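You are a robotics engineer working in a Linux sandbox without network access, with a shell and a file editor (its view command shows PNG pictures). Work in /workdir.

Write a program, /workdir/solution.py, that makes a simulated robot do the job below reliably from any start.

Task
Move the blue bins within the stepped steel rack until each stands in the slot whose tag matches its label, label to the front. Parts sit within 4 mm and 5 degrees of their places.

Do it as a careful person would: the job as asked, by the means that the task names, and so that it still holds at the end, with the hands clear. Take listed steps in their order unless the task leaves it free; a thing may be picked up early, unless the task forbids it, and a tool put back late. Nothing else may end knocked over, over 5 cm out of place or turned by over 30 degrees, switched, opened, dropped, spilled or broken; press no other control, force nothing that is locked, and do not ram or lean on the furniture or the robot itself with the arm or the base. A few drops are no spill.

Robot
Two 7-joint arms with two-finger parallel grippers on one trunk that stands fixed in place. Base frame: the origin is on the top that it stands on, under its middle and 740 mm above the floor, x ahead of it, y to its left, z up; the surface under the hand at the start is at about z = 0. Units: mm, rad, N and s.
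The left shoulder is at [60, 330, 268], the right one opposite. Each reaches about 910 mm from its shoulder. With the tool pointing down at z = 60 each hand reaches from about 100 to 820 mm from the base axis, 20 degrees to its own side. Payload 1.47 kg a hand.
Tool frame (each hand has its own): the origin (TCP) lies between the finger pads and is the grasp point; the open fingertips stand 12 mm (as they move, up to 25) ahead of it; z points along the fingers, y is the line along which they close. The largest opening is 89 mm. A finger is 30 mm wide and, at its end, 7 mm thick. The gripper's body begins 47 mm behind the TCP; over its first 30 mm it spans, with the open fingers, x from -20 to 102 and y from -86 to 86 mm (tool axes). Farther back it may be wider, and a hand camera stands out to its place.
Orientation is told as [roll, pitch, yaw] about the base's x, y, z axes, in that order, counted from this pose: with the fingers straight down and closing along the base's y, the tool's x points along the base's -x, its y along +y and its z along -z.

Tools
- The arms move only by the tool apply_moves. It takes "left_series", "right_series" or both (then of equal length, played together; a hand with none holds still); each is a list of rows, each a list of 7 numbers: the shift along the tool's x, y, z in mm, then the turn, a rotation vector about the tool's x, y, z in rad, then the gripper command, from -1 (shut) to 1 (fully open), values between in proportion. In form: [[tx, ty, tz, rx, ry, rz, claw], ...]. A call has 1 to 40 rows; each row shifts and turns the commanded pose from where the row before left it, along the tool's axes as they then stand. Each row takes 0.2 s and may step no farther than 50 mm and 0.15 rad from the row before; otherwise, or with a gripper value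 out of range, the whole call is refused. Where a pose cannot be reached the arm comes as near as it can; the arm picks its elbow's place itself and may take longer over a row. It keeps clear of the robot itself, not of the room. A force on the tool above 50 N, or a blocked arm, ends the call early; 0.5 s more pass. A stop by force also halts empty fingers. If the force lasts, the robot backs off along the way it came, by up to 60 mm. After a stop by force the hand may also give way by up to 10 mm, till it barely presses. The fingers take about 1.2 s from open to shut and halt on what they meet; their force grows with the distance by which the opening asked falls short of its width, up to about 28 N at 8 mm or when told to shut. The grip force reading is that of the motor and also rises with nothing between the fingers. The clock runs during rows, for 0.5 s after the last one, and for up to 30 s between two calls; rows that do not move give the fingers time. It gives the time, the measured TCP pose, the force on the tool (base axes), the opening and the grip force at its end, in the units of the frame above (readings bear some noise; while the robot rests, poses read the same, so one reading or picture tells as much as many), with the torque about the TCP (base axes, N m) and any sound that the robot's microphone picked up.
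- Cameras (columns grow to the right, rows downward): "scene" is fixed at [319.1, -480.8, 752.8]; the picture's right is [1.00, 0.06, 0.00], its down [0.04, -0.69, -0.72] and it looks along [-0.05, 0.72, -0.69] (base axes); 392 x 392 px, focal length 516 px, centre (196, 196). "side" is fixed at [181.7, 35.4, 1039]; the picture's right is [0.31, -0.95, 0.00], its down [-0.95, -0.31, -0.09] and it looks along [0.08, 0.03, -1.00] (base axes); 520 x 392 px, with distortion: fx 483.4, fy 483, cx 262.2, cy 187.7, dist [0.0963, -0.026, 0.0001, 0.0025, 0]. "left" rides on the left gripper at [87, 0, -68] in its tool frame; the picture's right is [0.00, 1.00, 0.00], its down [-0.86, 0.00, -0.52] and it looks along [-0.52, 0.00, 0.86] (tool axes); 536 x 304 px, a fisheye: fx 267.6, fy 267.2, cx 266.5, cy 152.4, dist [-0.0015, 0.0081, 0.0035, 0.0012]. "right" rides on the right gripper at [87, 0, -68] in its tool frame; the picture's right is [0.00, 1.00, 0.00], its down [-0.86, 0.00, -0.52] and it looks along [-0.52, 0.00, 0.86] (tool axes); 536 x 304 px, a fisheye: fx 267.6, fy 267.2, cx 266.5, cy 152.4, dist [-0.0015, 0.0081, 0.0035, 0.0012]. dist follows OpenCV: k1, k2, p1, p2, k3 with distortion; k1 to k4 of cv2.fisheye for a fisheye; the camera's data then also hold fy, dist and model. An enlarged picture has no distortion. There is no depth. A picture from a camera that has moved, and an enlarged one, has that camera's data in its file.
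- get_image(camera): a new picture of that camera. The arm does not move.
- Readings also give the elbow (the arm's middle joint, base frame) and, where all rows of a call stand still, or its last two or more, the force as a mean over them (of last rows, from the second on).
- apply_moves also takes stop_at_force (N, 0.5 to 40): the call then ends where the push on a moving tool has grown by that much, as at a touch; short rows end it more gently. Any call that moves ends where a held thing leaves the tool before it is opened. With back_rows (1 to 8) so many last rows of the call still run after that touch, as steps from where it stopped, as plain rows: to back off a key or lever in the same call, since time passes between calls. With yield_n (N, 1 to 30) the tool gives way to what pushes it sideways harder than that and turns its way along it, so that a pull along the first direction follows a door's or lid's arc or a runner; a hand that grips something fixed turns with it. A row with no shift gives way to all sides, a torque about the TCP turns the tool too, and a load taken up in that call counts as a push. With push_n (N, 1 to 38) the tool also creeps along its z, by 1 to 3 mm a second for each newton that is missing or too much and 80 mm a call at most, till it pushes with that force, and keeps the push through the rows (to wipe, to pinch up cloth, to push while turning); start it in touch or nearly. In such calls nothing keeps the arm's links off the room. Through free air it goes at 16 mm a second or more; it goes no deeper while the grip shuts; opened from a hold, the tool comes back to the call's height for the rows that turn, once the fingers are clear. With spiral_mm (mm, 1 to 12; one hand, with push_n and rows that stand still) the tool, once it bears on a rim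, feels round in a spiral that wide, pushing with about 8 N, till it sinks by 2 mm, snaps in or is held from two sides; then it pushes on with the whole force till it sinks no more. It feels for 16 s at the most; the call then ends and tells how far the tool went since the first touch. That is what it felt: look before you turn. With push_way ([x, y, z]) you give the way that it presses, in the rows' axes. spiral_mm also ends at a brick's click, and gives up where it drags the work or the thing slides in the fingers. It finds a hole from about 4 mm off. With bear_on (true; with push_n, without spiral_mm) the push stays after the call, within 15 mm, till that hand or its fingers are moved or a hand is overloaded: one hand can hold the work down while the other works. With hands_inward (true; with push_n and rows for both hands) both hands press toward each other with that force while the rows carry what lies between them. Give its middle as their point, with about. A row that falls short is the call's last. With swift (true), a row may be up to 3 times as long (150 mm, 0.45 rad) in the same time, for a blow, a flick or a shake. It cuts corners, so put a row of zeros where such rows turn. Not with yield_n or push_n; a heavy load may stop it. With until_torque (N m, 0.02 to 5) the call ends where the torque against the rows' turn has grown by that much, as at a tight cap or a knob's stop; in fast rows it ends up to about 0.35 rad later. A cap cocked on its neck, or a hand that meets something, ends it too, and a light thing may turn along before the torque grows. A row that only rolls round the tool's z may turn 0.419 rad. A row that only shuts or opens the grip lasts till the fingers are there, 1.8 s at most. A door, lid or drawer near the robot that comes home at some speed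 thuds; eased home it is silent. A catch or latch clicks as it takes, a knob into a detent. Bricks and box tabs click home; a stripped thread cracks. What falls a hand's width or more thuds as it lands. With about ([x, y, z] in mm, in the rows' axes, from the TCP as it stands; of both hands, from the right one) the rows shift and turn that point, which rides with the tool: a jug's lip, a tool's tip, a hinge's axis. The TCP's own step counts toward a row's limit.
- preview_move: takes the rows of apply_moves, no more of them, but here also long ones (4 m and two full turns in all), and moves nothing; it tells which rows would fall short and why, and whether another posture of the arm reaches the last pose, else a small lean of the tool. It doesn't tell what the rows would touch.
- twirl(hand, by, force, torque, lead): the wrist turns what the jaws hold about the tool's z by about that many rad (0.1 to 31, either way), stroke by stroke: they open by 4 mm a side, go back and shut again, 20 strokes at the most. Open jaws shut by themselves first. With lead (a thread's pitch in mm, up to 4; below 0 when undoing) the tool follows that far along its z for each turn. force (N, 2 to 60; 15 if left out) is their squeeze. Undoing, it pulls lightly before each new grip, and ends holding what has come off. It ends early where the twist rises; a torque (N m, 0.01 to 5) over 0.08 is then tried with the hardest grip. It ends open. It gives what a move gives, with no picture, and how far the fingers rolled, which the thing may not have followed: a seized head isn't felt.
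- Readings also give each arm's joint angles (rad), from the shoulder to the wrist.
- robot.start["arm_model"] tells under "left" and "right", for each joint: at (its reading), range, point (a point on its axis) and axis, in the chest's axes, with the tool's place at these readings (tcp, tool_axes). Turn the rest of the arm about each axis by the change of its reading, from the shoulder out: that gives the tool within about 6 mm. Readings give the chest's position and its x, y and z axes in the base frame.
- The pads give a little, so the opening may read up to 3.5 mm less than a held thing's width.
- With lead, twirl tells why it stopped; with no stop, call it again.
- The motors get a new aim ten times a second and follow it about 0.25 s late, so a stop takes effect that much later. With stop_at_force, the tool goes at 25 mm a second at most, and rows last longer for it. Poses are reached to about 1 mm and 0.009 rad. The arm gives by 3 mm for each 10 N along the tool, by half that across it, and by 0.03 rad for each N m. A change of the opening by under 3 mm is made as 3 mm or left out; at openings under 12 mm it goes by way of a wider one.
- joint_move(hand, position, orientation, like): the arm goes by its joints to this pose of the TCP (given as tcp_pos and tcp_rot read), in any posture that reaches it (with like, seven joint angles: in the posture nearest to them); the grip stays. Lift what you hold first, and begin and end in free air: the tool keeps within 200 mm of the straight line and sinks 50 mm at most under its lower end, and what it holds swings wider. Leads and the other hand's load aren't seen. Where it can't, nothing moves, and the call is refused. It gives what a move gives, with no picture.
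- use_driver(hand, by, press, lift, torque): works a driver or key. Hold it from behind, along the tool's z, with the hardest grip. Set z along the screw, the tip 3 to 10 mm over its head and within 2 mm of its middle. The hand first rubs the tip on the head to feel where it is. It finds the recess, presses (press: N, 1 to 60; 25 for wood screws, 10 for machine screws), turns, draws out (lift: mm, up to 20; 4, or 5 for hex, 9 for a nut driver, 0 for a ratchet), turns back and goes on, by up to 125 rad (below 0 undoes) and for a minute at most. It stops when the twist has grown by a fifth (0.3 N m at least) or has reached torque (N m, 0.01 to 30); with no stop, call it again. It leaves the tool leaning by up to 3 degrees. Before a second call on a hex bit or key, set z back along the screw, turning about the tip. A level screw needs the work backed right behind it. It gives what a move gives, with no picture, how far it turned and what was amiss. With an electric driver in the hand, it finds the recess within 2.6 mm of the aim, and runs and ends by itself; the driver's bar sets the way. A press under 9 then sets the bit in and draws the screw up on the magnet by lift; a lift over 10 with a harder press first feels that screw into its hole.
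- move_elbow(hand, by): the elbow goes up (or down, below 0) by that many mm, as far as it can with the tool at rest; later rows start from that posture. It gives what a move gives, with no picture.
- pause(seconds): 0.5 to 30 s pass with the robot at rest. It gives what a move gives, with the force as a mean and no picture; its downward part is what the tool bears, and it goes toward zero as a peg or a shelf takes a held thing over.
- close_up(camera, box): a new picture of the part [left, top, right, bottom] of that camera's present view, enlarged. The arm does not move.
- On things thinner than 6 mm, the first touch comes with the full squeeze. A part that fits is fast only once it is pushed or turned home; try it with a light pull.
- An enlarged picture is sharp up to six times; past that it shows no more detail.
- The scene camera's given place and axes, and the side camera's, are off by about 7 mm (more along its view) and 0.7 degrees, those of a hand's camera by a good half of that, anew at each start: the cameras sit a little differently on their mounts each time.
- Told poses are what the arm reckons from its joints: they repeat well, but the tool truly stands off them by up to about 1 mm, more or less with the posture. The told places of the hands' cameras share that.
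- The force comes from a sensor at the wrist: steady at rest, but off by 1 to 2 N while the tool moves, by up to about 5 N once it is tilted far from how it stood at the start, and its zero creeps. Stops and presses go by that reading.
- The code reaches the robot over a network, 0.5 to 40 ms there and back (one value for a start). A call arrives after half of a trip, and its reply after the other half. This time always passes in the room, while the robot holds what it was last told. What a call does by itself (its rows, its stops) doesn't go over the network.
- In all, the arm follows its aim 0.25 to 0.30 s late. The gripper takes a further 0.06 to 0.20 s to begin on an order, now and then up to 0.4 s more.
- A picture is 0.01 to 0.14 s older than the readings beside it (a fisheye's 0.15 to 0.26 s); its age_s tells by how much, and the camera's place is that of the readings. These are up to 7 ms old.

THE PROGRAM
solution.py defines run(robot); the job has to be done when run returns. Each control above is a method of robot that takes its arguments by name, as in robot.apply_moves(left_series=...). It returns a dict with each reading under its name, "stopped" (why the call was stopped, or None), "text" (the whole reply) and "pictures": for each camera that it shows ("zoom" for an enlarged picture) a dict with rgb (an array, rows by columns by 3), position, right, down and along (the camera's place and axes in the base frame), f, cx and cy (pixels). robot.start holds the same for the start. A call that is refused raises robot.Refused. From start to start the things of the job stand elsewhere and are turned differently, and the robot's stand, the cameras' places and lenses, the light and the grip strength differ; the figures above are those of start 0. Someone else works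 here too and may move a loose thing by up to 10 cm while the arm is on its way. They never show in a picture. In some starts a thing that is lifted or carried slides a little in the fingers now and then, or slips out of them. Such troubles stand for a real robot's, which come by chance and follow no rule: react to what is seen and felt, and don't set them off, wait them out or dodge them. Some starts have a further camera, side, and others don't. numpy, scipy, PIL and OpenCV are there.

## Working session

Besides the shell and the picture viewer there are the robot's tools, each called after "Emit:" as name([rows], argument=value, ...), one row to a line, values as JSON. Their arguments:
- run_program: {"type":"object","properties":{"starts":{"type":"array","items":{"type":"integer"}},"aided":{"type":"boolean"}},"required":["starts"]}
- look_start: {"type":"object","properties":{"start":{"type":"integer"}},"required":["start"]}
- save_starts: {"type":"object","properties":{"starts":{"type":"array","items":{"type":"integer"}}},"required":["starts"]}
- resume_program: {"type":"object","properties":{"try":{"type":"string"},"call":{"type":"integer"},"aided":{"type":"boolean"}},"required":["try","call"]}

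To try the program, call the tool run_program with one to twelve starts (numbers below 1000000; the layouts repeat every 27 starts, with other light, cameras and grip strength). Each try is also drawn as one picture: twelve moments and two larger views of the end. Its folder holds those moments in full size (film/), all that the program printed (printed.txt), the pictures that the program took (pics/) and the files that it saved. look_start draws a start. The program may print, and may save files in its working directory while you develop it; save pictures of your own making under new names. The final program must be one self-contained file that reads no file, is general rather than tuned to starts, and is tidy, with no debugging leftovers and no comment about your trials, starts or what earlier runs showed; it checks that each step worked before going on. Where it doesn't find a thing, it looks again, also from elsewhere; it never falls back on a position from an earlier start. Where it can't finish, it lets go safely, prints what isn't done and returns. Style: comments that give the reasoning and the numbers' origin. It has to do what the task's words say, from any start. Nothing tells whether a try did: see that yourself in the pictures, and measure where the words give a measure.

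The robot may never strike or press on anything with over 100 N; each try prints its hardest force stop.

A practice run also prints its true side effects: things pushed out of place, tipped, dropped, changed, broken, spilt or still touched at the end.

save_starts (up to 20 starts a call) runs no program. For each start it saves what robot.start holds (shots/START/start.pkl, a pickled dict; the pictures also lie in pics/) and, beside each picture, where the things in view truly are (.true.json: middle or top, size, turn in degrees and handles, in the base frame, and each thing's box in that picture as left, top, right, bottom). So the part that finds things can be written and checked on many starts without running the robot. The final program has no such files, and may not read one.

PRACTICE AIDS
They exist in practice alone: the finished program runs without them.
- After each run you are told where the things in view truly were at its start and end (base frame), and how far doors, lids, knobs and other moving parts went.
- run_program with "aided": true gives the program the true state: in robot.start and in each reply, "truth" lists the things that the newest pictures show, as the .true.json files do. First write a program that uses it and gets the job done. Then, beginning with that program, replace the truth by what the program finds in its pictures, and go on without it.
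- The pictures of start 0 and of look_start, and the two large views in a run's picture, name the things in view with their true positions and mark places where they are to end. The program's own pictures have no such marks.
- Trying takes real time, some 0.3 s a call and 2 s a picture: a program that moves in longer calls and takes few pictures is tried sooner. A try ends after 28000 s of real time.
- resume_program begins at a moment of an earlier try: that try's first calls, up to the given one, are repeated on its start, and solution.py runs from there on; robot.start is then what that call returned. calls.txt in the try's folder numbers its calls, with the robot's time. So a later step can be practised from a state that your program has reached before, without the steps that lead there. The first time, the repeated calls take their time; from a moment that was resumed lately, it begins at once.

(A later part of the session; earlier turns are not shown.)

```bash
cd /workdir && cat p1.py
```

```text
"""Sorts the blue bins of a stepped rack into the slots whose tags match their labels.

One arm does the job, guided by its hand camera.  Models of the rack's tags and of a bin are
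fitted to the edges in the pictures.  A slot leaves a bin less than 2 mm of play, so the
carried bin and the slot's tag are measured in one and the same picture just before the bin
goes in; that takes out the errors of camera and arm as well as any slide in the fingers.

Units are mm, rad and N.  A pose is a 4 x 4 matrix, in the base frame unless said otherwise.
"""
from collections import namedtuple
from itertools import islice, product

import cv2
import numpy as np
from numpy.linalg import inv, norm
from scipy.optimize import least_squares, linear_sum_assignment
from scipy.spatial.transform import Rotation


class Setback(Exception):
    """A step did not work out; a new look at the rack may allow another try."""


# ---------------------------------------------------------------------------- poses

def shift(x=0.0, y=0.0, z=0.0):
    pose = np.eye(4)
    pose[:3, 3] = x, y, z
    return pose


def turn(x=0.0, y=0.0, z=0.0):
    pose = np.eye(4)
    pose[:3, :3] = cv2.Rodrigues(np.array([x, y, z], float))[0]
    return pose


def nudge(six):
    """The pose made of a shift (first three numbers) and a rotation vector (last three)."""
    return shift(*six[:3]) @ turn(*six[3:])


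def carry(pose, points):
    """Points given in the frame of a pose, told in the frame that the pose is given in."""
    return np.asarray(points, float) @ pose[:3, :3].T + pose[:3, 3]


def carry_each(poses, points):
    """The same for each of many poses."""
    return points @ poses[:, :3, :3].transpose(0, 2, 1) + poses[:, None, :3, 3]


def rotation_vector(pose):
    return Rotation.from_matrix(pose[:3, :3]).as_rotvec()


def unit(vectors):
    return vectors / norm(vectors, axis=-1, keepdims=True)


def grid(*axes):
    return np.stack(np.meshgrid(*axes, indexing="ij"), -1).reshape(-1, len(axes)).astype(float)


# ---------------------------------------------------------------------------- shapes
# The sizes were measured in hand camera pictures.  A bin's frame has its origin in the middle
# of its open top, x toward its back and z up.  A slot's frame is that of a bin standing in it.

Box = namedtuple("Box", "pose low high")
Model = namedtuple("Model", "stickers rims boxes")


def rectangle(front, back, half_width):
    """Corners of a rectangle across y; front and back are the (x, z) of its long sides."""
    return np.array([[front[0], -half_width, front[1]], [back[0], -half_width, back[1]],
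                     [back[0], half_width, back[1]], [front[0], half_width, front[1]]], float)


def on_rectangle(corners, across, along):
    """A grid of points on a rectangle, which spans -0.5 to 0.5 both ways."""
    sides = np.array([corners[3] - corners[0], corners[1] - corners[0]])
    return corners.mean(0) + grid(across, along) @ sides


def normal(corners):
    return unit(np.cross(corners[1] - corners[0], corners[3] - corners[0]))


def box(low, high):
    return Box(np.eye(4), np.array(low, float), np.array(high, float))


def placed(pose, boxes):
    return [Box(pose @ b.pose, b.low, b.high) for b in boxes]


def box_points(b, count=5, margin=0):
    return carry(b.pose, grid(*np.linspace(b.low - margin, b.high + margin, count).T))


def inside(points, boxes):
    found = np.zeros(points.shape[:-1], bool)
    for b in boxes:
        local = carry(inv(b.pose), points)
        found |= np.all((local > b.low) & (local < b.high), -1)
    return found


def assembly(parts):
    """One model made of several (pose, model) parts."""
    return Model([carry(pose, c) for pose, model in parts for c in model.stickers],
                 [carry(pose, c) for pose, model in parts for c in model.rims],
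                 [b for pose, model in parts for b in placed(pose, model.boxes)])


BIN_WIDTH, BIN_HEIGHT = 58.0, 50.0
TOP_LABEL = rectangle((-53.4, 0), (-35.4, 0), 18.95)
FRONT_LABEL = rectangle((-55.7, -34.0), (-55.7, -10.9), 18.7)
FOOT = rectangle((-52, -BIN_HEIGHT), (52, -BIN_HEIGHT), 24)
# The rim is a band of 112 x 58 with a rounded top, so its outline begins 1.5 below the label.
BIN = Model([TOP_LABEL, FRONT_LABEL],
            [rectangle((-56, z), (56, z), 29) for z in (-1.5, -6)],
            [box((-56, -29, -6), (56, 29, -1.5)), box((-54, -25, -50), (54, 25, -6))])
# Out of its slot, a bin also shows its foot and the corners of its tapering walls.
LOOSE_BIN = Model(BIN.stickers,
                  [*BIN.rims, FOOT, *(np.array([(52 * end, -24, -50), (55 * end, -27, -6),
                                                (55 * end, 27, -6), (52 * end, 24, -50)], float)
                                      for end in (-1, 1))],
                  [BIN.boxes[0], box((-52, -24, -50), (52, 24, -6))])
BIN_MIDDLE = shift(z=-BIN_HEIGHT / 2)

TAG = rectangle((-76.9, -68.3), (-61.0, -45.35), 22.87)  # on the sloped rail before a slot
LIP_HEIGHT = 10.0  # of the steel lips around a slot
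SLOT_PITCH = 96.0
TIERS = ((0.0, 85.0), (146.0, 168.0))  # (x, z) of the slots' frames in the rack's frame
# The rack's frame lies on the table, under the middle slot of the lower tier.
SLOTS = [shift(x, SLOT_PITCH * k, z) for x, z in TIERS for k in range(2, -3, -1)]
TAGS = Model([carry(slot, TAG) for slot in SLOTS], [], [])

CAMERA_IN_TOOL = np.array([87.0, 0.0, -68.0])
FINGERS_DOWN = turn(y=np.pi)  # the tool's orientation at roll = pitch = yaw = 0


def finger_boxes(opening):
    """Fingers and their links in the tool's frame, with a margin of 2 mm."""
    inner = opening / 2 - 2
    finger = [box((-17, inner, -25), (17, inner + 15, 22)),
              box((-17, inner, -60), (17, inner + 35, -25))]
    return finger + placed(turn(z=np.pi), finger)


# ---------------------------------------------------------------------------- pictures

# Blueness is 0.3 to 0.5 on the bins' plastic and under 0.15 on steel, wood and purple labels.
BLUE = 0.21


class Picture:
    """One camera picture, looked up by points in space."""

    def __init__(self, data, hand=()):
        self.data = data
        self.hand = list(hand)  # boxes of the fingers that stand in the view
        self.rgb = cv2.GaussianBlur(np.asarray(data["rgb"], np.float32), (0, 0), 0.6)
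        red, green, blue = self.rgb.transpose(2, 0, 1)
        rest = np.maximum(red, 0.75 * green)
        self.blue = (blue - rest) / (blue + rest + 20)  # the 20 quiets the grain in the dark
        axes = np.array([data["right"], data["down"], data["along"]]).T
        self.told = nudge([*data["position"], *Rotation.from_matrix(axes).as_rotvec()])
        self.pose = self.told

    @property
    def eye(self):
        return self.pose[:3, 3]

    def pixels(self, points):
        data = self.data
        x, y, z = np.moveaxis(carry(inv(self.pose), points), -1, 0)
        side = np.hypot(x, y) + 1e-9
        if data.get("model") == "fisheye":
            angle = np.arctan2(side, z)
            radius = angle * np.polyval([*data["dist"][::-1], 1], angle ** 2)
        else:  # the fixed cameras only give a first hint, so their distortion is left out
            radius = side / np.maximum(z, 1)
        return np.stack([data["f"] * radius * x / side + data["cx"] - 0.5,
                         data.get("fy", data["f"]) * radius * y / side + data["cy"] - 0.5], -1)

    def rays(self, pixels):
        """The directions of a fisheye's pixels, without its slight distortion."""
        flat = pixels + 0.5 - (self.data["cx"], self.data["cy"])
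        angle = norm(flat, axis=-1, keepdims=True) / self.data["f"]
        sideways = flat / self.data["f"] * np.sinc(angle / np.pi)
        return np.hstack([sideways, np.cos(angle)]) @ self.pose[:3, :3].T

    def at(self, image, points):
        """The image's values where the points appear; NaN outside the picture."""
        where = self.pixels(points).astype(np.float32).reshape(1, -1, 2)
        pieces = [cv2.remap(image, where[:, i:i + 30000], None, cv2.INTER_LINEAR,
                            borderValue=(np.nan,) * 4)  # remap takes under 32767 at a time
                  for i in range(0, where.shape[1], 30000)]
        return np.concatenate(pieces, 1).reshape(points.shape[:-1] + image.shape[2:])

    def cover(self, boxes, margin=0):
        """A mask of the pixels that the boxes take up."""
        mask = np.zeros(self.blue.shape, np.uint8)
        for b in boxes:
            pixels = np.rint(self.pixels(box_points(b, margin=margin))).astype(np.int32)
            cv2.fillConvexPoly(mask, cv2.convexHull(pixels), 1)
        return mask > 0

    def first_hit(self, points, boxes):
        """How far from the camera the rays through the points first meet a box (or inf)."""
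        rays = unit(points - self.eye)
        nearest = np.full(len(points), np.inf)
        for b in boxes:
            origin, way = carry(inv(b.pose), self.eye), rays @ b.pose[:3, :3] + 1e-12
            ends = np.array([(b.low - origin) / way, (b.high - origin) / way])
            enter, leave = ends.min(0).max(1), ends.max(0).min(1)
            nearest = np.where((leave > enter) & (leave > 0), np.minimum(nearest, enter), nearest)
        return nearest

    def shows(self, points, boxes):
        free = self.first_hit(points, [*boxes, *self.hand]) > norm(points - self.eye, axis=1) - 3
        return free & ~np.isnan(self.at(self.blue, points))

    def facing(self, corners):
        """Cosine of the angle under which a sticker is seen; below 0 from behind."""
        return normal(corners) @ unit(self.eye - corners.mean(0))

    def colour(self, points, boxes):
        """The median colour of those of the points that are in view, or NaN."""
        seen = points[self.shows(points, boxes)]
        return np.median(self.at(self.rgb, seen), 0) if len(seen) > 2 else np.full(3, np.nan)


# ---------------------------------------------------------------------------- edge fitting

# points: on the model's edges, in its frame.  planes: for each, the normal (camera axes) of the
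# plane through the camera and the edge as seen, scaled so that distances come out in pixels.
# expected: how many points should have been found.
Edges = namedtuple("Edges", "picture points planes expected")


def trace_outline(picture, corners, is_sticker, boxes, reach):
    """Seeks a rectangle's sides within `reach` pixels of where they should appear."""
    sides = np.roll(corners, -1, 0) - corners
    points = (corners[:, None] + sides[:, None] * np.linspace(0.12, 0.88, 8)[:, None])
    points, tangents = points.reshape(-1, 3), np.repeat(unit(sides), 8, 0)
    rays = points - picture.eye
    pixel = norm(rays, axis=1, keepdims=True) / picture.data["f"]
    outward = unit(np.cross(tangents, rays))
    outward *= np.sign(np.sum(outward * (points - corners.mean(0)), 1, keepdims=True))
    steps = np.arange(-reach - 1.5, reach + 1.6, 0.5)
    probes = points[:, None] + (outward * pixel)[:, None] * steps[:, None]

    # `profile` is about 1 on the thing and falls through 0.5 at its edge.
    if is_sticker:
        rows = (-0.35, -0.2, 0, 0.2)
        own = picture.colour(on_rectangle(corners, (-0.4, -0.3, 0.3, 0.4), rows), boxes)
        beside = picture.colour(on_rectangle(corners, (-0.6, 0.6), rows), boxes)
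        contrast = np.maximum(norm(beside - own), 25)  # less than that drowns in the grain
        profile = 1 - norm(picture.at(picture.rgb, probes) - own, axis=-1) / contrast
        due = (picture.shows(points + 2 * outward * pixel, boxes)
               & picture.shows(points, boxes) & (picture.facing(corners) > 0.12))
    else:  # a rim counts only where it stands against something that is not a bin
        profile = picture.at(picture.blue, probes) / (2 * BLUE)
        due = (picture.shows(points, boxes)
               & np.isinf(picture.first_hit(points + 0.3 * outward, boxes))
               & np.isinf(picture.first_hit(points + 3 * outward * pixel, boxes)))

    falls = ((profile[:, 3:-4] > 0.5) & (profile[:, 4:-3] <= 0.5)
             & (profile[:, :-7] > 0.6) & (profile[:, 7:] < 0.4))
    found = np.flatnonzero(due & falls.any(1))
    at = np.where(falls[found], abs(steps[3:-4] + 0.25), np.inf).argmin(1) + 3
    before, after = profile[found, at], profile[found, at + 1]
    offset = steps[at] + 0.5 * (before - 0.5) / (before - after)
    seen = rays[found] + (outward * pixel)[found] * offset[:, None]
    planes = unit(np.cross(tangents[found], seen)) @ picture.pose[:3, :3] / pixel[found]
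    weight = 1.0 if is_sticker else 0.5  # sheen shifts a rim's outline a little
    return points[found], weight * planes, due.sum()


def trace(picture, model, pose, others, reach):
    """Seeks all edges of a model; `others` are boxes of things that may hide them."""
    boxes = placed(pose, model.boxes) + list(others)
    outlines = [(c, True) for c in model.stickers] + [(c, False) for c in model.rims]
    points, planes, expected = zip(*[
        trace_outline(picture, carry(pose, corners), is_sticker, boxes, reach)
        for corners, is_sticker in outlines])
    return Edges(picture, carry(inv(pose), np.vstack(points)), np.vstack(planes), sum(expected))


def misses(edges, pose_in_camera):
    return np.sum(carry(pose_in_camera, edges.points) * edges.planes, 1)


def solve(residuals, spread, tolerance=1.0):
    """The numbers that make the residuals small while staying within about `spread` of zero.
    Residuals well over `tolerance` are taken for false edges and hardly count."""
    spread = np.array(spread, float)

    def cost(x):
        r = residuals(x * spread) / tolerance
        return np.concatenate([tolerance * np.sign(r) * np.sqrt(np.log1p(r * r)), x])

    return least_squares(cost, np.zeros(len(spread)), method="lm", ftol=1e-4).x * spread


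Fit = namedtuple("Fit", "pose quality edges")


def fit(pictures, model, guess, spread, others=(), reaches=(8, 4, 2)):
    """Fits a model's pose; the quality is the share of its edges that lie where they should."""
    pose = guess
    for reach in reaches:
        edges = [trace(picture, model, pose, others, reach) for picture in pictures]
        views = [inv(picture.pose) @ guess for picture in pictures]

        def residuals(six):
            return np.concatenate([misses(e, view @ nudge(six)) for e, view in zip(edges, views)])

        six = solve(residuals, spread, reach / 3)
        pose = guess @ nudge(six)
    # Fewer than 30 points (one sticker) are too few to confirm anything.
    expected = max(sum(e.expected for e in edges), 30)
    return Fit(pose, np.sum(abs(residuals(six)) < 0.8) / expected, edges)


def best(fits):
    return max(fits, key=lambda f: f.quality)


# ---------------------------------------------------------------------------- rough searches

# Points on a bin's top by which it is recognised: rim and deck are blue, the label and the
# surroundings are not.  The floor is left out, since it mirrors the lamps.
RIM_POINTS = np.vstack([grid(np.linspace(-50, 50, 11), (-26, 26), [0]),
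                        grid((-45, -38), (-22, 22), [0]), grid((-33, 53), (-15, 0, 15), [0])])
LABEL_POINTS = on_rectangle(TOP_LABEL, (-0.44, -0.25, 0.25, 0.44), (-0.38, 0, 0.38))
AROUND_POINTS = np.vstack([grid(np.linspace(-50, 50, 6), (-33, 33), [0]),
                           grid((-61, 61), (-24, 0, 24), [0])])


def likeness(picture, poses):
    """For each of many poses, how much the picture looks like a bin there (up to 1)."""
    score = 0
    for points, weight in ((RIM_POINTS, 1.0), (LABEL_POINTS, -0.6), (AROUND_POINTS, -0.4)):
        blue = picture.at(picture.blue, carry_each(poses, points))
        score = score + weight * np.sum(blue > BLUE, 1) / np.maximum(
            np.sum(~np.isnan(blue), 1), len(points) / 2)
    return score


def blue_middle(pictures):
    """The (x, y) middle of all that is blue before the robot, at the bins' height, or None."""
    spots = grid(np.arange(100, 700, 8), np.arange(-600, 601, 8), [115])
    votes = sum((picture.at(picture.blue, spots) > 1.4 * BLUE).astype(int) for picture in pictures)
    return np.average(spots[:, :2], 0, votes) if votes.sum() > 50 else None


def search_rack(picture):
    """The rack pose that puts the most bins into slots, and about how many these are."""
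    xs, ys, step = np.arange(0, 800, 4), np.arange(-800, 800, 4), 4
    best_score, best_pose = 0, None
    for yaw in np.radians(np.arange(-45, 46, 3)):  # further round, its front is out of reach
        total = 0
        for x, z in TIERS:
            blue = picture.at(picture.blue, grid(xs, ys, [z])).reshape(len(xs), -1) > BLUE
            kernel = np.zeros((161, 161), np.float32)
            for k, (points, weight) in product(range(-2, 3), (
                    (RIM_POINTS, 1.0), (LABEL_POINTS, -0.6), (AROUND_POINTS, -0.4))):
                spots = carry(turn(z=yaw) @ shift(x, SLOT_PITCH * k), points)
                cells = np.rint(spots[:, :2] / step).astype(int) + 80
                np.add.at(kernel, tuple(cells.T), weight / len(points))
            total = total + cv2.filter2D(blue.astype(np.float32), -1, kernel,
                                         borderType=cv2.BORDER_CONSTANT)
        i, j = np.unravel_index(total.argmax(), total.shape)
        if total[i, j] > best_score:
            best_score, best_pose = total[i, j], shift(xs[i], ys[j]) @ turn(z=yaw)
    return best_pose, best_score


def fit_rack(picture, guess, filled):
    """Fits the rack with bins in the `filled` slots, from a guess up to 20 mm off."""
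    guesses = np.array([shift(x, y) @ guess for x, y in grid(*[range(-21, 22, 3)] * 2)])
    guess = guesses[sum(likeness(picture, guesses @ SLOTS[i]) for i in filled).argmax()]
    bins = assembly([(SLOTS[i], BIN) for i in filled])
    spread = (15, 15, 15, 0.01, 0.01, 0.05)
    rough = fit([picture], bins._replace(stickers=[]), guess, spread, reaches=(10, 6, 4))
    whole = bins._replace(stickers=bins.stickers + TAGS.stickers)
    return fit([picture], whole, rough.pose, spread, reaches=(4, 2))


def calibrate(all_edges, rack):
    """The rack's pose and the camera's error on its mount that explain all views at once."""
    def split(x):
        return rack @ nudge([*x[:3], 0, 0, x[3]]), nudge(x[4:])

    def residuals(x):
        pose, mount = split(x)
        # A view's edges share the arm's error, so they count for less than their number says.
        return 0.2 * np.concatenate([misses(e, inv(e.picture.told @ mount) @ pose)
                                     for e in all_edges])

    # The rack stands level on the robot's own table; mounts are off by about 5 mm and 0.007 rad.
    return split(solve(residuals, (30, 30, 0.5, 0.1, 5, 5, 10, 0.01, 0.01, 0.01), 2.0))


def fit_held(picture, guess):
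    """Fits the bin between the fingers.  They keep it from shifting or turning sideways, but
    it may have slid along their pads (35 mm at the most) and tipped about the grip."""
    # Its tilt shows only to a degree or two, so the known one is kept while the top stays put.
    steady = fit([picture], BIN._replace(stickers=[TOP_LABEL]), guess,
                 (1, 1, 1, 0.002, 0.002, 0.005))
    label = TOP_LABEL.mean(0)
    if steady.quality > 0.7 and norm(carry(steady.pose, label) - carry(guess, label)) < 2:
        return steady
    slides = grid(np.arange(-12, 13, 2), np.arange(-34, 23, 2), np.radians(np.arange(-16, 17, 4)))
    poses = np.array([guess @ nudge((x, 0, z, 0, tip, 0)) for x, z, tip in slides])
    # Among equals, the smallest slide wins.
    score = likeness(picture, poses) - 1e-3 * norm(slides * (1, 1, 50), axis=1)
    spread = (8, 1, 8, 0.005, 0.15, 0.01)
    rough = best(fit([picture], BIN, start, spread, reaches=(10, 5, 3, 2))
                 for start in (guess, poses[score.argmax()]))
    # An edge of the rack may have been taken for the front label's: try other tilts as well.
    return best(fit([picture], BIN, rough.pose @ shift(*label) @ turn(y=tip) @ shift(*-label),
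                    spread, reaches=(2, 2)) for tip in np.radians((0, -2, 2, -4, 4)))


# ---------------------------------------------------------------------------- stray bins

def odd_blue(picture, known):
    """Masks of the blue that the known boxes do not explain, and of what they or fingers hide."""
    hidden = picture.cover([*known, *picture.hand], margin=2.5)
    odd = ((picture.blue > BLUE) & ~hidden).astype(np.uint8)
    return cv2.morphologyEx(odd, cv2.MORPH_OPEN, np.ones((2, 2))), hidden


def find_odd_spot(pictures, known, spots):
    """The spot around which the pictures agree most on unexplained blue, or None."""
    spots, votes = spots[~inside(spots, known)], 0
    for picture in pictures:
        odd, hidden = odd_blue(picture, known)
        # Closing fills in labels and glare; a picture that shows the spot empty votes against.
        odd = cv2.morphologyEx(odd, cv2.MORPH_CLOSE, np.ones((25, 25)))
        vote = np.where(odd, 1, np.where(hidden, 0, -1)).astype(np.float32)
        votes = votes + np.nan_to_num(picture.at(cv2.blur(vote, (9, 9)), spots))
    if votes.max() < 1.1:  # it takes two pictures to place a thing
        return None
    near = (votes > 0.6 * votes.max()) & (norm(spots - spots[votes.argmax()], axis=1) < 80)
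    return spots[near].mean(0)


def stray_misfit(picture, known, spot):
    """A function that tells, for many poses, by about how many pixels a bin there misses the
    odd blue near the spot."""
    odd, allowed = odd_blue(picture, known)
    odd &= picture.cover([box(spot - 70, spot + 70)])
    allowed, rays = allowed.astype(np.uint8), np.zeros((0, 3))
    if odd.any():  # a bin is convex, so the hull adds only its labels and glare
        hull = cv2.convexHull(cv2.findNonZero(odd))
        cv2.fillConvexPoly(allowed, hull, 1)
        rays = picture.rays(hull[:, 0])
    outside = np.minimum(cv2.distanceTransform(1 - allowed, cv2.DIST_L2, 3), 20)
    corners = np.vstack([BIN.rims[0], FOOT])

    def misfit(poses):
        # The bin may not stick out of the blue, and the rays along the blue's hull must meet it.
        total = np.nan_to_num(picture.at(outside, carry_each(poses, corners))).mean(1)
        eyes, ways = carry_each(inv(poses), picture.eye[None]), rays @ poses[:, :3, :3] + 1e-9
        ends = np.array([[(b.low - eyes) / ways, (b.high - eyes) / ways] for b in BIN.boxes])
        gaps = (ends.min(1).max(-1) - ends.max(1).min(-1)).min(0)
        total += np.clip(gaps / 3, 0, 15).sum(1) / max(len(rays), 8)
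        for label in BIN.stickers:  # where a label faces the camera there must be no blue
            blue = picture.at(picture.blue,
                              carry_each(poses, on_rectangle(label, (-0.35, 0.35), (-0.25, 0.25))))
            facing = unit(eyes[:, 0] - label.mean(0)) @ normal(label)
            total += 25 * np.clip(facing, 0, 0.4) * np.nan_to_num(blue.clip(0, 0.3) - 0.1).mean(1)
        return total

    return misfit


def fit_stray(pictures, known, spot):
    """Fits a bin that lies near the spot any way up.  A flock of random poses closes in on its
    outline; labels and edges then choose among the eight ways round that fill it alike."""
    misfits = [stray_misfit(picture, known, spot) for picture in pictures]
    random = np.random.default_rng(0)

    def close_in(middle, sizes, count):
        flock = middle[None]
        for size in sizes:  # in rad; a turn by 1 rad moves the corners about as far as 40 mm
            steps = np.tile(np.eye(4), (count, 1, 1))
            steps[:, :3, 3] = random.normal(0, min(40 * size, 15), (count, 3))
            steps[:, :3, :3] = Rotation.from_rotvec(random.normal(0, size, (count, 3))).as_matrix()
            flock = np.vstack([flock, random.choice(flock, count) @ steps])
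            total = np.mean([misfit(flock @ inv(BIN_MIDDLE)) for misfit in misfits], 0)
            flock = flock[np.argsort(total)[:count // 30]]
        return total.min(), flock[0]

    _, rough = close_in(shift(*spot), (2, 0.4, 0.3, 0.2, 0.15, 0.1), 1500)
    found = []
    for half, quarter in product(range(2), range(4)):
        way_round = turn(z=half * np.pi) @ turn(x=quarter * np.pi / 2)
        miss, middle = close_in(rough @ way_round, np.geomspace(0.2, 0.02, 8), 300)
        exact = fit(pictures, LOOSE_BIN, middle @ inv(BIN_MIDDLE), (5, 5, 5, 0.1, 0.1, 0.1), known,
                    reaches=(5, 3, 2))
        found.append((exact.quality - 0.2 * miss, exact))
    return max(found, key=lambda pair: pair[0])[1]


# ---------------------------------------------------------------------------- labels and tags

Print = namedtuple("Print", "colour writing")


def read_sticker(pictures, copies, boxes):
    """A sticker's ground colour and writing, from the picture and the copy of it seen best."""
    def spots(corners):
        # The writing's size goes with the sticker's height; a tag is 1.64 times as wide as high.
        half = 0.42 * 1.64 * norm(corners[1] - corners[0]) / norm(corners[3] - corners[0])
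        return on_rectangle(corners, np.linspace(-half, half, 34), np.linspace(-0.42, 0.42, 18))

    def clearness(choice):
        picture, corners = choice
        return (picture.shows(spots(corners), boxes).mean() ** 8 * picture.facing(corners)
                / norm(corners.mean(0) - picture.eye) ** 2)

    picture, corners = max(product(pictures, copies), key=clearness)
    patch = np.nan_to_num(picture.at(picture.rgb, spots(corners)))
    colour = np.median(patch, 0)
    return Print(colour, (patch - colour).mean(1).reshape(34, 18).astype(np.float32))


def difference(label, tag):
    """How unlike two prints are.  Hue and writing count most: brightness goes with the slope."""
    gap = label.colour - tag.colour
    same_writing = cv2.matchTemplate(tag.writing[6:-6], label.writing[8:-8, 1:-1],
                                     cv2.TM_CCOEFF_NORMED).max()
    return norm(gap - gap.mean()) / 100 + abs(gap.mean()) / 500 + 4 * (1 - same_writing)


def is_number(tag):
    """A digit keeps to the middle third of its tag; the word on a spare slot's tag is wider."""
    ink = np.sum(tag.writing[:, 3:-3] ** 2, 1)
    return ink[11:23].sum() > 0.75 * ink.sum()
```

```bash
cd /workdir && cat rec.py; echo ------; cat drop2.py; echo ------; cat lg; echo -----; cat stat.py.txt; ls
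```

```text
# ======== practice recorder ========
import pickle as _pk, traceback as _tb, time as _time
np.set_printoptions(precision=2,suppress=True,linewidth=220)
_LOG=[];_D=[]
def _log(*a): _LOG.append(' '.join(str(x) for x in a))
def _six(p): return np.r_[p[:3,3],np.degrees(rotation_vector(p))]
class _Rec:
    def __init__(s,r): s.r=r;s.start=r.start;s.Refused=r.Refused;s.n=0;s.last=r.start
    def __getattr__(s,name):
        def f(**k):
            s.n+=1
            o=getattr(s.r,name)(**k)
            if name=='get_image':
                h=k['camera'];h2=h if h in('left','right') else 'left'
                _D.append(dict(n=s.n,pic=o['pictures'][h],truth=o.get('truth'),pos=s.last[h2+'_tcp_pos'],rot=s.last[h2+'_tcp_rot'],w=s.last[h2+'_gripper_width']))
                t=o.get('truth');x=''
                if t:
                    t=min(t,key=lambda t:norm(np.array(t['centre'])-s.last[h2+'_tcp_pos']));x=(t['centre'],t.get('tilt'),t.get('yaw'))
                _log(s.n,'PIC',len(_D)-1,x)
            elif name=='preview_move': _log(s.n,'preview',[str(o[a])[:150] for a in o if 'short' in a])
            else:
                s.last=o;h=k.get('hand') or ('left' if 'left_series' in k else 'right')
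                _log(s.n,'%.1f'%o['time_s'],name[:5],h[0],len(k.get(h+'_series',[])),k.get('stop_at_force',''),o[h+'_tcp_pos'],o[h+'_tcp_rot'],'w',o[h+'_gripper_width'],'F',o[h+'_ft_force'],'q',np.array(o[h+'_joint angles']),(o['stopped'] or '')[:110])
            return o
        return f
def _wrap(owner,name,show):
    g=getattr(owner,name) if owner else globals()[name]
    def f(*a,**k):
        r=g(*a,**k)
        try: _log('   ',name,*show(r,*a))
        except Exception as e: _log('   ',name,'logerr',e)
        return r
    setattr(owner,name,f) if owner else globals().__setitem__(name,f)
_wrap(None,'fit_rack',lambda r,*a:('%.2f'%r.quality,))
_wrap(None,'fit_held',lambda r,*a:('%.2f'%r.quality,'c',carry(r.pose,[0,0,-25])))
_wrap(None,'calibrate',lambda r,*a:(_six(r[0]),_six(r[1]),_D[0].update(rack=r[0],mount=r[1])))
_wrap(Scene,'inspect',lambda r,s,one:(_six(inv(one.pose)@r),'c',carry(r,[0,0,-25])))
_wrap(Scene,'sight',lambda r,s,*a:('rel',_six(inv(r[1])@s.arm.pose@r[0]),'hang',_six(GRIP@r[0]),'slot',_six(inv(s.slots[a[-1]])@r[1])[:3]))
_wrap(Scene,'survey',lambda r,s,*a:['\n      %s %s'%(b.home,_six(inv(s.rack)@b.pose)) for b in s.bins])
_wrap(None,'fit_stray',lambda r,P,known,spot:('%.2f'%r.quality,'spot',spot,'c',carry(r.pose,[0,0,-25]),'tilt %.0f'%np.degrees(np.arccos(min(1,r.pose[2,2]))),_D[-1].update(stray=(len(P),[tuple(b) for b in known],spot,r.pose,P[0].pose))))
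_wrap(Job,'next_move',lambda r,s:(None,) if r is None else ('home',r.bin.home,'to',r.index,_six(r.goal),'grip',_six(r.grip@inv(FINGERS_DOWN))))
_fit=fit
def fit(P,model,guess,spread,*a,**k):
    r=_fit(P,model,guess,spread,*a,**k)
    if spread is NEARBY or spread[0]==2: _log('    fitq','bin%d'%min(len(P),2) if spread is NEARBY else 'slot','%.2f'%r.quality,_six(inv(guess)@r.pose))
    return r
_lsa=linear_sum_assignment
def linear_sum_assignment(c):
    i,j=_lsa(c);m=np.array(c,float);m[i,j]=9
    if len(i): _log('    match',np.array(c)[i,j],m.min(1))
    return i,j
_run=run
def run(robot):
    r=_Rec(robot)
    try: _run(r)
    except BaseException: print(_tb.format_exc()[-600:])
    finally:
        open('log.txt','w').write('\n'.join(_LOG)+'\n');_pk.dump(_D,open('D.pkl','wb'))
------


import os
def run(robot):
    # practice harness: drop one bin on its way, then let the job recover until no stray is left
    rng=np.random.default_rng(int(os.getcwd().split('start')[-1].split('_')[0]))
    job=Job(robot);job.idle_arm.stand_aside();sc=job.scene;sc.survey();arm=job.arm
    one=sc.bins[rng.integers(8)];job.pick(Move(one,GRIP,sc.slots[one.home],one.home))
    rows=arm.rows([at_height(arm.pose,255),at_height(sc.slots[one.home]@GRIP,255)],25)
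    for r in rows[rng.integers(0,len(rows)-1):]: r[6]=.45
    arm.reply=robot.apply_moves(left_series=rows);arm.grip(1.0)
    nm=job.next_move
    job.next_move=lambda: nm() if any(sc.slot_of(b.pose) is None for b in sc.bins) else None
    job.sort();print('bins',len(sc.bins),'strays',sum(sc.slot_of(b.pose) is None for b in sc.bins))
------
#!/bin/bash
grep -vE "fit_rack|fitq bin2|^      [0-9N]|survey|calibrate|preview \[\]|fit_held|fitq slot" runs/$1/log.txt | sed -e 's/stopped in row [0-9]* ([a-z]* hand): the//' -e 's/force on the tool cha.*/TOUCH/' -e 's/  */ /g' | cut -c1-${2:-150}
-----
import sys,glob,re,numpy as np
np.set_printoptions(precision=1,suppress=True,linewidth=200)
def vec(l,key): return np.array(re.search(key+r' \[([^\]]*)\]',l).group(1).replace(',',' ').split(),float)
for f in sorted(glob.glob(f'runs/{sys.argv[1]}_*/log.txt')):
    L=open(f).read().split('\n')
    hq=[float(l.split()[1]) for l in L if 'fit_held' in l];rq=[float(l.split()[1]) for l in L if 'fit_rack' in l]
    m=[[np.array(x.split(),float) for x in re.findall(r'\[([^\]]*)\]',l)] for l in L if ' match ' in l]
    sl=[];cur=[];fin=[]
    for l in L:
        if ' sight ' in l: cur.append((vec(l,'hang'),vec(l,'rel')))
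        elif ' inspect ' in l and cur:
            sl.append((len(cur),min(c[0][2] for c in cur),max((c[0][4] for c in cur),key=abs)));fin.append(cur[-1][1]);cur=[]
    q=np.array([vec(l,' q') for l in L if ' q [' in l][1:])
    print(f.split('/')[1][4:],'hq %.2f rq %.2f match %.2f marg %.2f'%(min(hq,default=0),min(rq,default=0),max(a.max() for a,b in m),min((b-a).min() for a,b in m)),'n',''.join(str(s[0]) for s in sl),'slides',[(round(s[1]),round(s[2])) for s in sl if s[1]<-2.5],'q4 %.2f q7 %.2f'%(q[:,3].max(),q[:,6].min()),'fin',abs(np.array(fin)).max(0) if fin else '')
base_dev.py
dev.py
drop1.py
drop2.py
geomfit.py
kin.py
lg
meas.py
mont.py
p1.py
p1_v1.py
p2.py
p2_v1.py
pics
rec.py
runs
shots
slides.py
solution.py
start0
stat.py.txt
survey.py
t1.py
t10.py
t2.py
t3.py
t4.py
t5.py
t6.py
t7.py
t8.py
t9.py
v
```

```bash
cd /workdir && ls runs | tail -20; ./lg 012_start115 210 | sed -n 18,70p; cat kin.py | head -50
```

```text
010_start120
010_start121
010_start122
010_start123
011_start200
011_start201
011_start202
011_start203
011_start204
011_start205
011_start206
011_start207
011_start208
011_start209
011_start210
011_start211
012_start115
012_start116
012_start119
012_start120
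19 31.9 apply l 14 8 [338.9, 96.0, 158.6] [0.002, 0.202, -0.004] w 79.9 F [-0.1, -0.1, 0.1] q [ 0.33 -0.14 0.3 2.38 0.18 1.07 -2.62] 
20 33.8 apply l 1 [338.8, 95.4, 158.8] [-0.005, 0.201, -0.005] w 57.6 F [-0.3, -0.1, 0.2] q [ 0.33 -0.14 0.29 2.38 0.18 1.07 -2.63] 
21 35.1 apply l 4 10 [338.7, 95.5, 173.7] [-0.005, 0.201, -0.005] w 57.6 F [-0.4, 0.0, -0.7] q [ 0.33 -0.17 0.29 2.36 0.18 1.12 -2.63] 
22 38.1 apply l 12 [339.1, -96.1, 254.2] [0.002, 0.196, 0.007] w 64.4 F [-0.2, -0.2, 0.2] q [ 0.52 0.23 0.46 1.69 0.06 1.35 -2.19] 
23 39.3 apply l 1 [338.9, -95.9, 253.9] [0.002, 0.196, 0.007] w 88.6 F [0.1, 0.0, -0.2] q [ 0.52 0.23 0.46 1.7 0.06 1.35 -2.19] 
24 41.1 apply l 6 [339.1, -95.3, 400.4] [0.002, 0.194, 0.005] w 88.6 F [-0.1, -0.3, -0.4] q [ 0.55 0.29 0.48 1.19 0.03 1.79 -2.12] 
25 42.4 joint l 0 [303.2, 8.5, 501.6] [-0.002, 0.448, 0.004] w 88.6 F [-0.7, -0.4, -0.4] q [ 0.37 0.24 0.46 0.96 0.29 2.25 -2.16] 
26 PIC 6 ([346.0, -17.0, 156.0], 82, -74.0)
28 47.1 apply l 16 [231.8, 49.6, 300.5] [0.005, 0.447, 1.499] w 88.6 F [0.6, 1.3, -0.5] q [ 0.1 -0.93 0.48 2.55 0.82 1.35 -1.35] 
29 PIC 7 ([346.0, -17.0, 156.0], 82, -74.0)
31 50.9 apply l 16 [181.1, 144.1, 309.8] [-0.003, 0.297, 0.002] w 88.6 F [-0.4, -0.3, -0.4] q [ 0.45 -0.75 0.21 2.4 0.31 1.73 -2.54] 
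32 PIC 8 ([338.0, 192.0, 143.0], 0, -90.0)
34 53.1 apply l 8 [179.7, 0.3, 308.4] [0.004, 0.3, -0.004] w 88.6 F [-0.2, -0.1, -0.4] q [ 0.5 -0.36 0.46 2.12 0.39 1.55 -2.28] 
35 PIC 9 ([346.0, -17.0, 156.0], 82, -74.0)
37 55.4 apply l 8 [181.5, -144.9, 309.1] [-0.002, 0.302, 0.002] w 88.6 F [-0.3, 0.0, -0.3] q [ 0.59 0.14 0.64 1.68 0.2 1.45 -1.94] 
38 PIC 10 ([338.0, -192.0, 143.0], 0, -90.0)
40 61.9 apply l 16 [345.1, -150.9, 351.6] [0.002, 0.45, 1.497] w 88.6 F [0.8, 1.1, -0.4] q [ 0.45 0. 0.49 1.82 0.34 1. -0.85] 
41 PIC 11 ([338.0, -192.0, 143.0], 0, -90.0)
43 64.8 apply l 11 [422.5, 49.0, 351.2] [-0.004, 0.452, 1.506] w 88.6 F [0.8, 1.3, -0.2] q [ 0.27 -0.24 0.18 2.03 0.49 1.21 -1.34] 
44 PIC 12 ([346.0, -17.0, 156.0], 82, -74.0)
46 67.6 apply l 11 [345.1, 248.6, 352.0] [0.0, 0.447, 1.5] w 88.6 F [0.9, 0.8, -0.3] q [ 0.1 -0.64 -0.13 2.3 0.37 1.51 -1.67] 
47 PIC 13 ([338.0, 192.0, 143.0], 0, -90.0)
49 70.3 apply l 10 [344.6, 429.1, 350.6] [0.0, 0.449, 1.5] w 88.6 F [0.7, 0.9, -0.5] q [ 0. -0.46 -0.48 2.1 0.18 1.67 -2.06] 
50 PIC 14 ([338.0, 192.0, 143.0], 0, -90.0)
52 73.8 apply l 13 [342.5, 159.4, 272.0] [-0.002, 0.455, 0.326] w 88.6 F [0.2, -0.1, -0.6] q [ 0.48 -0.22 -0.13 2.14 0.26 1.58 -2.5 ] 
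53 PIC 15 ([338.0, 192.0, 143.0], 0, -90.0)
55 76.6 apply l 11 [266.0, -46.6, 293.0] [0.005, 0.094, 0.328] w 88.6 F [-0.1, 0.2, 0.0] q [ 0.69 -0.15 0.31 2.01 0.14 1.31 -1.86] 
56 PIC 16 ([346.0, -17.0, 156.0], 82, -74.0)
57 preview ['row 3 (row 3: the arm is stretched; short by 7.0 mm and 0.017 rad; another posture of the arm reaches the last pose)']
59 79.4 apply l 13 [478.8, 25.5, 301.0] [-0.011, 0.839, 0.323] w 88.6 F [0.4, 0.5, -0.4] q [ 0.31 0.7 0.1 0.96 0.54 2.09 -2.29] force on the tool passed its limit at 50 N (the readings are from after the
60 80.6 apply l 1 [478.0, 26.4, 301.5] [-0.009, 0.841, 0.319] w 80.3 F [0.5, 0.2, -1.0] q [ 0.3 0.71 0.1 0.96 0.54 2.09 -2.29] 
61 81.4 apply l 13 15 [477.4, 27.0, 302.1] [-0.004, 0.845, 0.323] w 80.3 F [0.2, 0.1, -1.2] q [ 0.3 0.7 0.1 0.96 0.54 2.1 -2.29] arm was blocked (hand on something outside); the commanded pose is now the m
62 82.3 apply l 5 [475.1, 27.8, 305.8] [0.005, 0.85, 0.328] w 80.3 F [0.5, 0.1, -0.8] q [ 0.3 0.7 0.1 0.95 0.54 2.11 -2.28] arm was blocked; the commanded pose is now the measured one
63 83.0 apply l 1 [474.7, 27.9, 305.0] [0.007, 0.852, 0.328] w 80.3 F [0.5, 0.1, -0.9] q [ 0.3 0.7 0.1 0.95 0.54 2.11 -2.28] 
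64 86.2 apply l 13 15 [475.9, 28.1, 363.0] [0.007, 0.852, 0.328] w 80.3 F [0.2, 0.1, -0.8] q [ 0.29 0.84 0.16 0.57 0.59 2.31 -2.11] 
65 87.3 apply l 3 [475.8, 29.1, 371.4] [0.009, 0.859, 0.335] w 80.3 F [0.4, 0.2, -1.0] q [ 0.28 0.96 0.24 0.36 0.58 2.4 -2. ] 
66 88.1 apply l 1 [475.7, 29.0, 371.5] [0.009, 0.859, 0.334] w 80.3 F [0.7, 0.4, -1.0] q [ 0.28 0.96 0.24 0.36 0.58 2.4 -2. ] 
67 89.1 apply l 13 15 [474.7, 29.4, 375.3] [0.009, 0.857, 0.34] w 80.3 F [0.4, 0.1, -1.1] q [ 0.27 0.96 0.27 0.34 0.57 2.4 -1.98] 
68 89.8 apply l 2 [474.1, 29.3, 377.1] [0.007, 0.859, 0.339] w 80.3 F [0.6, 0.4, -0.7] q [ 0.27 0.94 0.29 0.37 0.56 2.39 -1.99] 
69 90.6 apply l 1 [474.1, 29.5, 377.2] [0.007, 0.857, 0.339] w 80.3 F [0.4, 0.1, -1.0] q [ 0.27 0.94 0.29 0.37 0.56 2.39 -1.99] 
70 91.8 apply l 13 15 [473.3, 30.1, 380.9] [0.005, 0.859, 0.341] w 80.3 F [0.4, 0.2, -1.1] q [ 0.19 0.92 0.58 0.45 0.35 2.33 -1.94] 
71 92.5 apply l 2 [472.5, 30.1, 382.6] [0.005, 0.859, 0.341] w 80.3 F [0.7, 0.2, -1.0] q [ 0.19 0.94 0.63 0.42 0.31 2.34 -1.92] 
72 93.3 apply l 1 [472.4, 29.9, 382.6] [0.007, 0.857, 0.34] w 80.3 F [0.5, 0.2, -1.0] q [ 0.2 0.95 0.62 0.39 0.31 2.36 -1.91] 
73 94.3 apply l 13 15 [470.2, 30.8, 386.2] [0.017, 0.853, 0.349] w 80.3 F [0.4, 0.3, -0.9] q [ 0.2 0.95 0.63 0.38 0.31 2.37 -1.9 ] 
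74 95.1 apply l 2 [469.0, 30.8, 388.1] [0.017, 0.855, 0.349] w 80.3 F [0.3, -0.1, -1.1] q [ 0.19 0.94 0.65 0.41 0.3 2.36 -1.89] 
75 95.8 apply l 1 [469.0, 30.9, 387.9] [0.017, 0.855, 0.349] w 80.3 F [0.6, 0.2, -1.0] q [ 0.19 0.94 0.65 0.41 0.3 2.36 -1.89] 
76 96.8 apply l 13 15 [467.7, 31.4, 391.2] [0.021, 0.86, 0.356] w 80.3 F [0.1, 0.2, -0.9] q [ 0.19 0.95 0.67 0.38 0.29 2.37 -1.87] 
77 97.6 apply l 2 [467.1, 31.4, 392.7] [0.019, 0.86, 0.356] w 80.3 F [0.5, 0.4, -0.8] q [ 0.18 0.94 0.71 0.41 0.27 2.36 -1.87] 
78 98.4 apply l 1 [466.9, 31.3, 392.7] [0.019, 0.86, 0.354] w 80.3 F [0.4, 0.3, -1.0] q [ 0.18 0.94 0.71 0.4 0.27 2.36 -1.87] 
79 99.3 apply l 13 15 [464.8, 31.4, 395.6] [0.029, 0.855, 0.365] w 80.3 F [0.4, 0.3, -1.0] q [ 0.19 0.95 0.72 0.37 0.26 2.38 -1.85] 
80 100.5 apply l 2 [463.2, 31.8, 399.0] [0.03, 0.857, 0.365] w 80.3 F [0.4, 0.3, -0.9] q [ 0.17 0.94 0.77 0.4 0.23 2.37 -1.84] 
81 102.0 joint l 0 [303.0, 9.3, 501.2] [0.0, 0.449, 0.003] w 80.3 F [-0.5, -0.3, -0.1] q [ 0.36 0.24 0.46 0.97 0.29 2.25 -2.16] 
82 PIC 17 ([346.0, -17.0, 156.0], 82, -74.0)
import numpy as np, pickle
from scipy.spatial.transform import Rotation as Rot
from scipy.optimize import least_squares
R0=np.diag([-1.,1,-1])
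def Rof(rpy): return Rot.from_euler('xyz',rpy).as_matrix()@R0
def fk(m,q):
    R=np.eye(3);t=np.zeros(3);P=[]
    for i in range(7):
        p=np.array(m['point'][i]);P.append(R@p+t+[0,0,268])
        Ri=Rot.from_rotvec(np.array(m['axis'][i])*(q[i]-m['at'][i])).as_matrix()
        t=t+R@(p-Ri@p);R=R@Ri
    return R@m['tcp']+t+[0,0,268],R@np.array(m['tool_axes']).T,np.array(P)
def ik(m,p,R,q0,q3=None):
    lo,hi=np.array(m['range']).T
    def f(q):
        a,B,_=fk(m,q)
        return np.r_[a-p,300*Rot.from_matrix(B@R.T).as_rotvec(),.3*(q-q0),0 if q3 is None else 30*(q[2]-q3)]
    r=least_squares(f,np.clip(q0,lo+.01,hi-.01),bounds=(lo,hi))
    return r.x,np.linalg.norm(r.fun[:6])
if __name__=='__main__':
    np.set_printoptions(precision=2,suppress=True,linewidth=200)
    m=pickle.load(open('shots/1/start.pkl','rb'))['arm_model']['left']
    for p in [[242,342,75],[242,342,220],[242,246,75],[388,342,160],[388,-42,160],[192,-192,75],[192,192,75],[192,192,220],[338,-192,160],[192,0,75],[330,150,300]]:
        for q3 in [0,-.2,-.5]:
            q,e=ik(m,np.array(p),R0,np.array(m['at']),q3)
            print(p,q,round(e,1),fk(m,q)[2][3])
```

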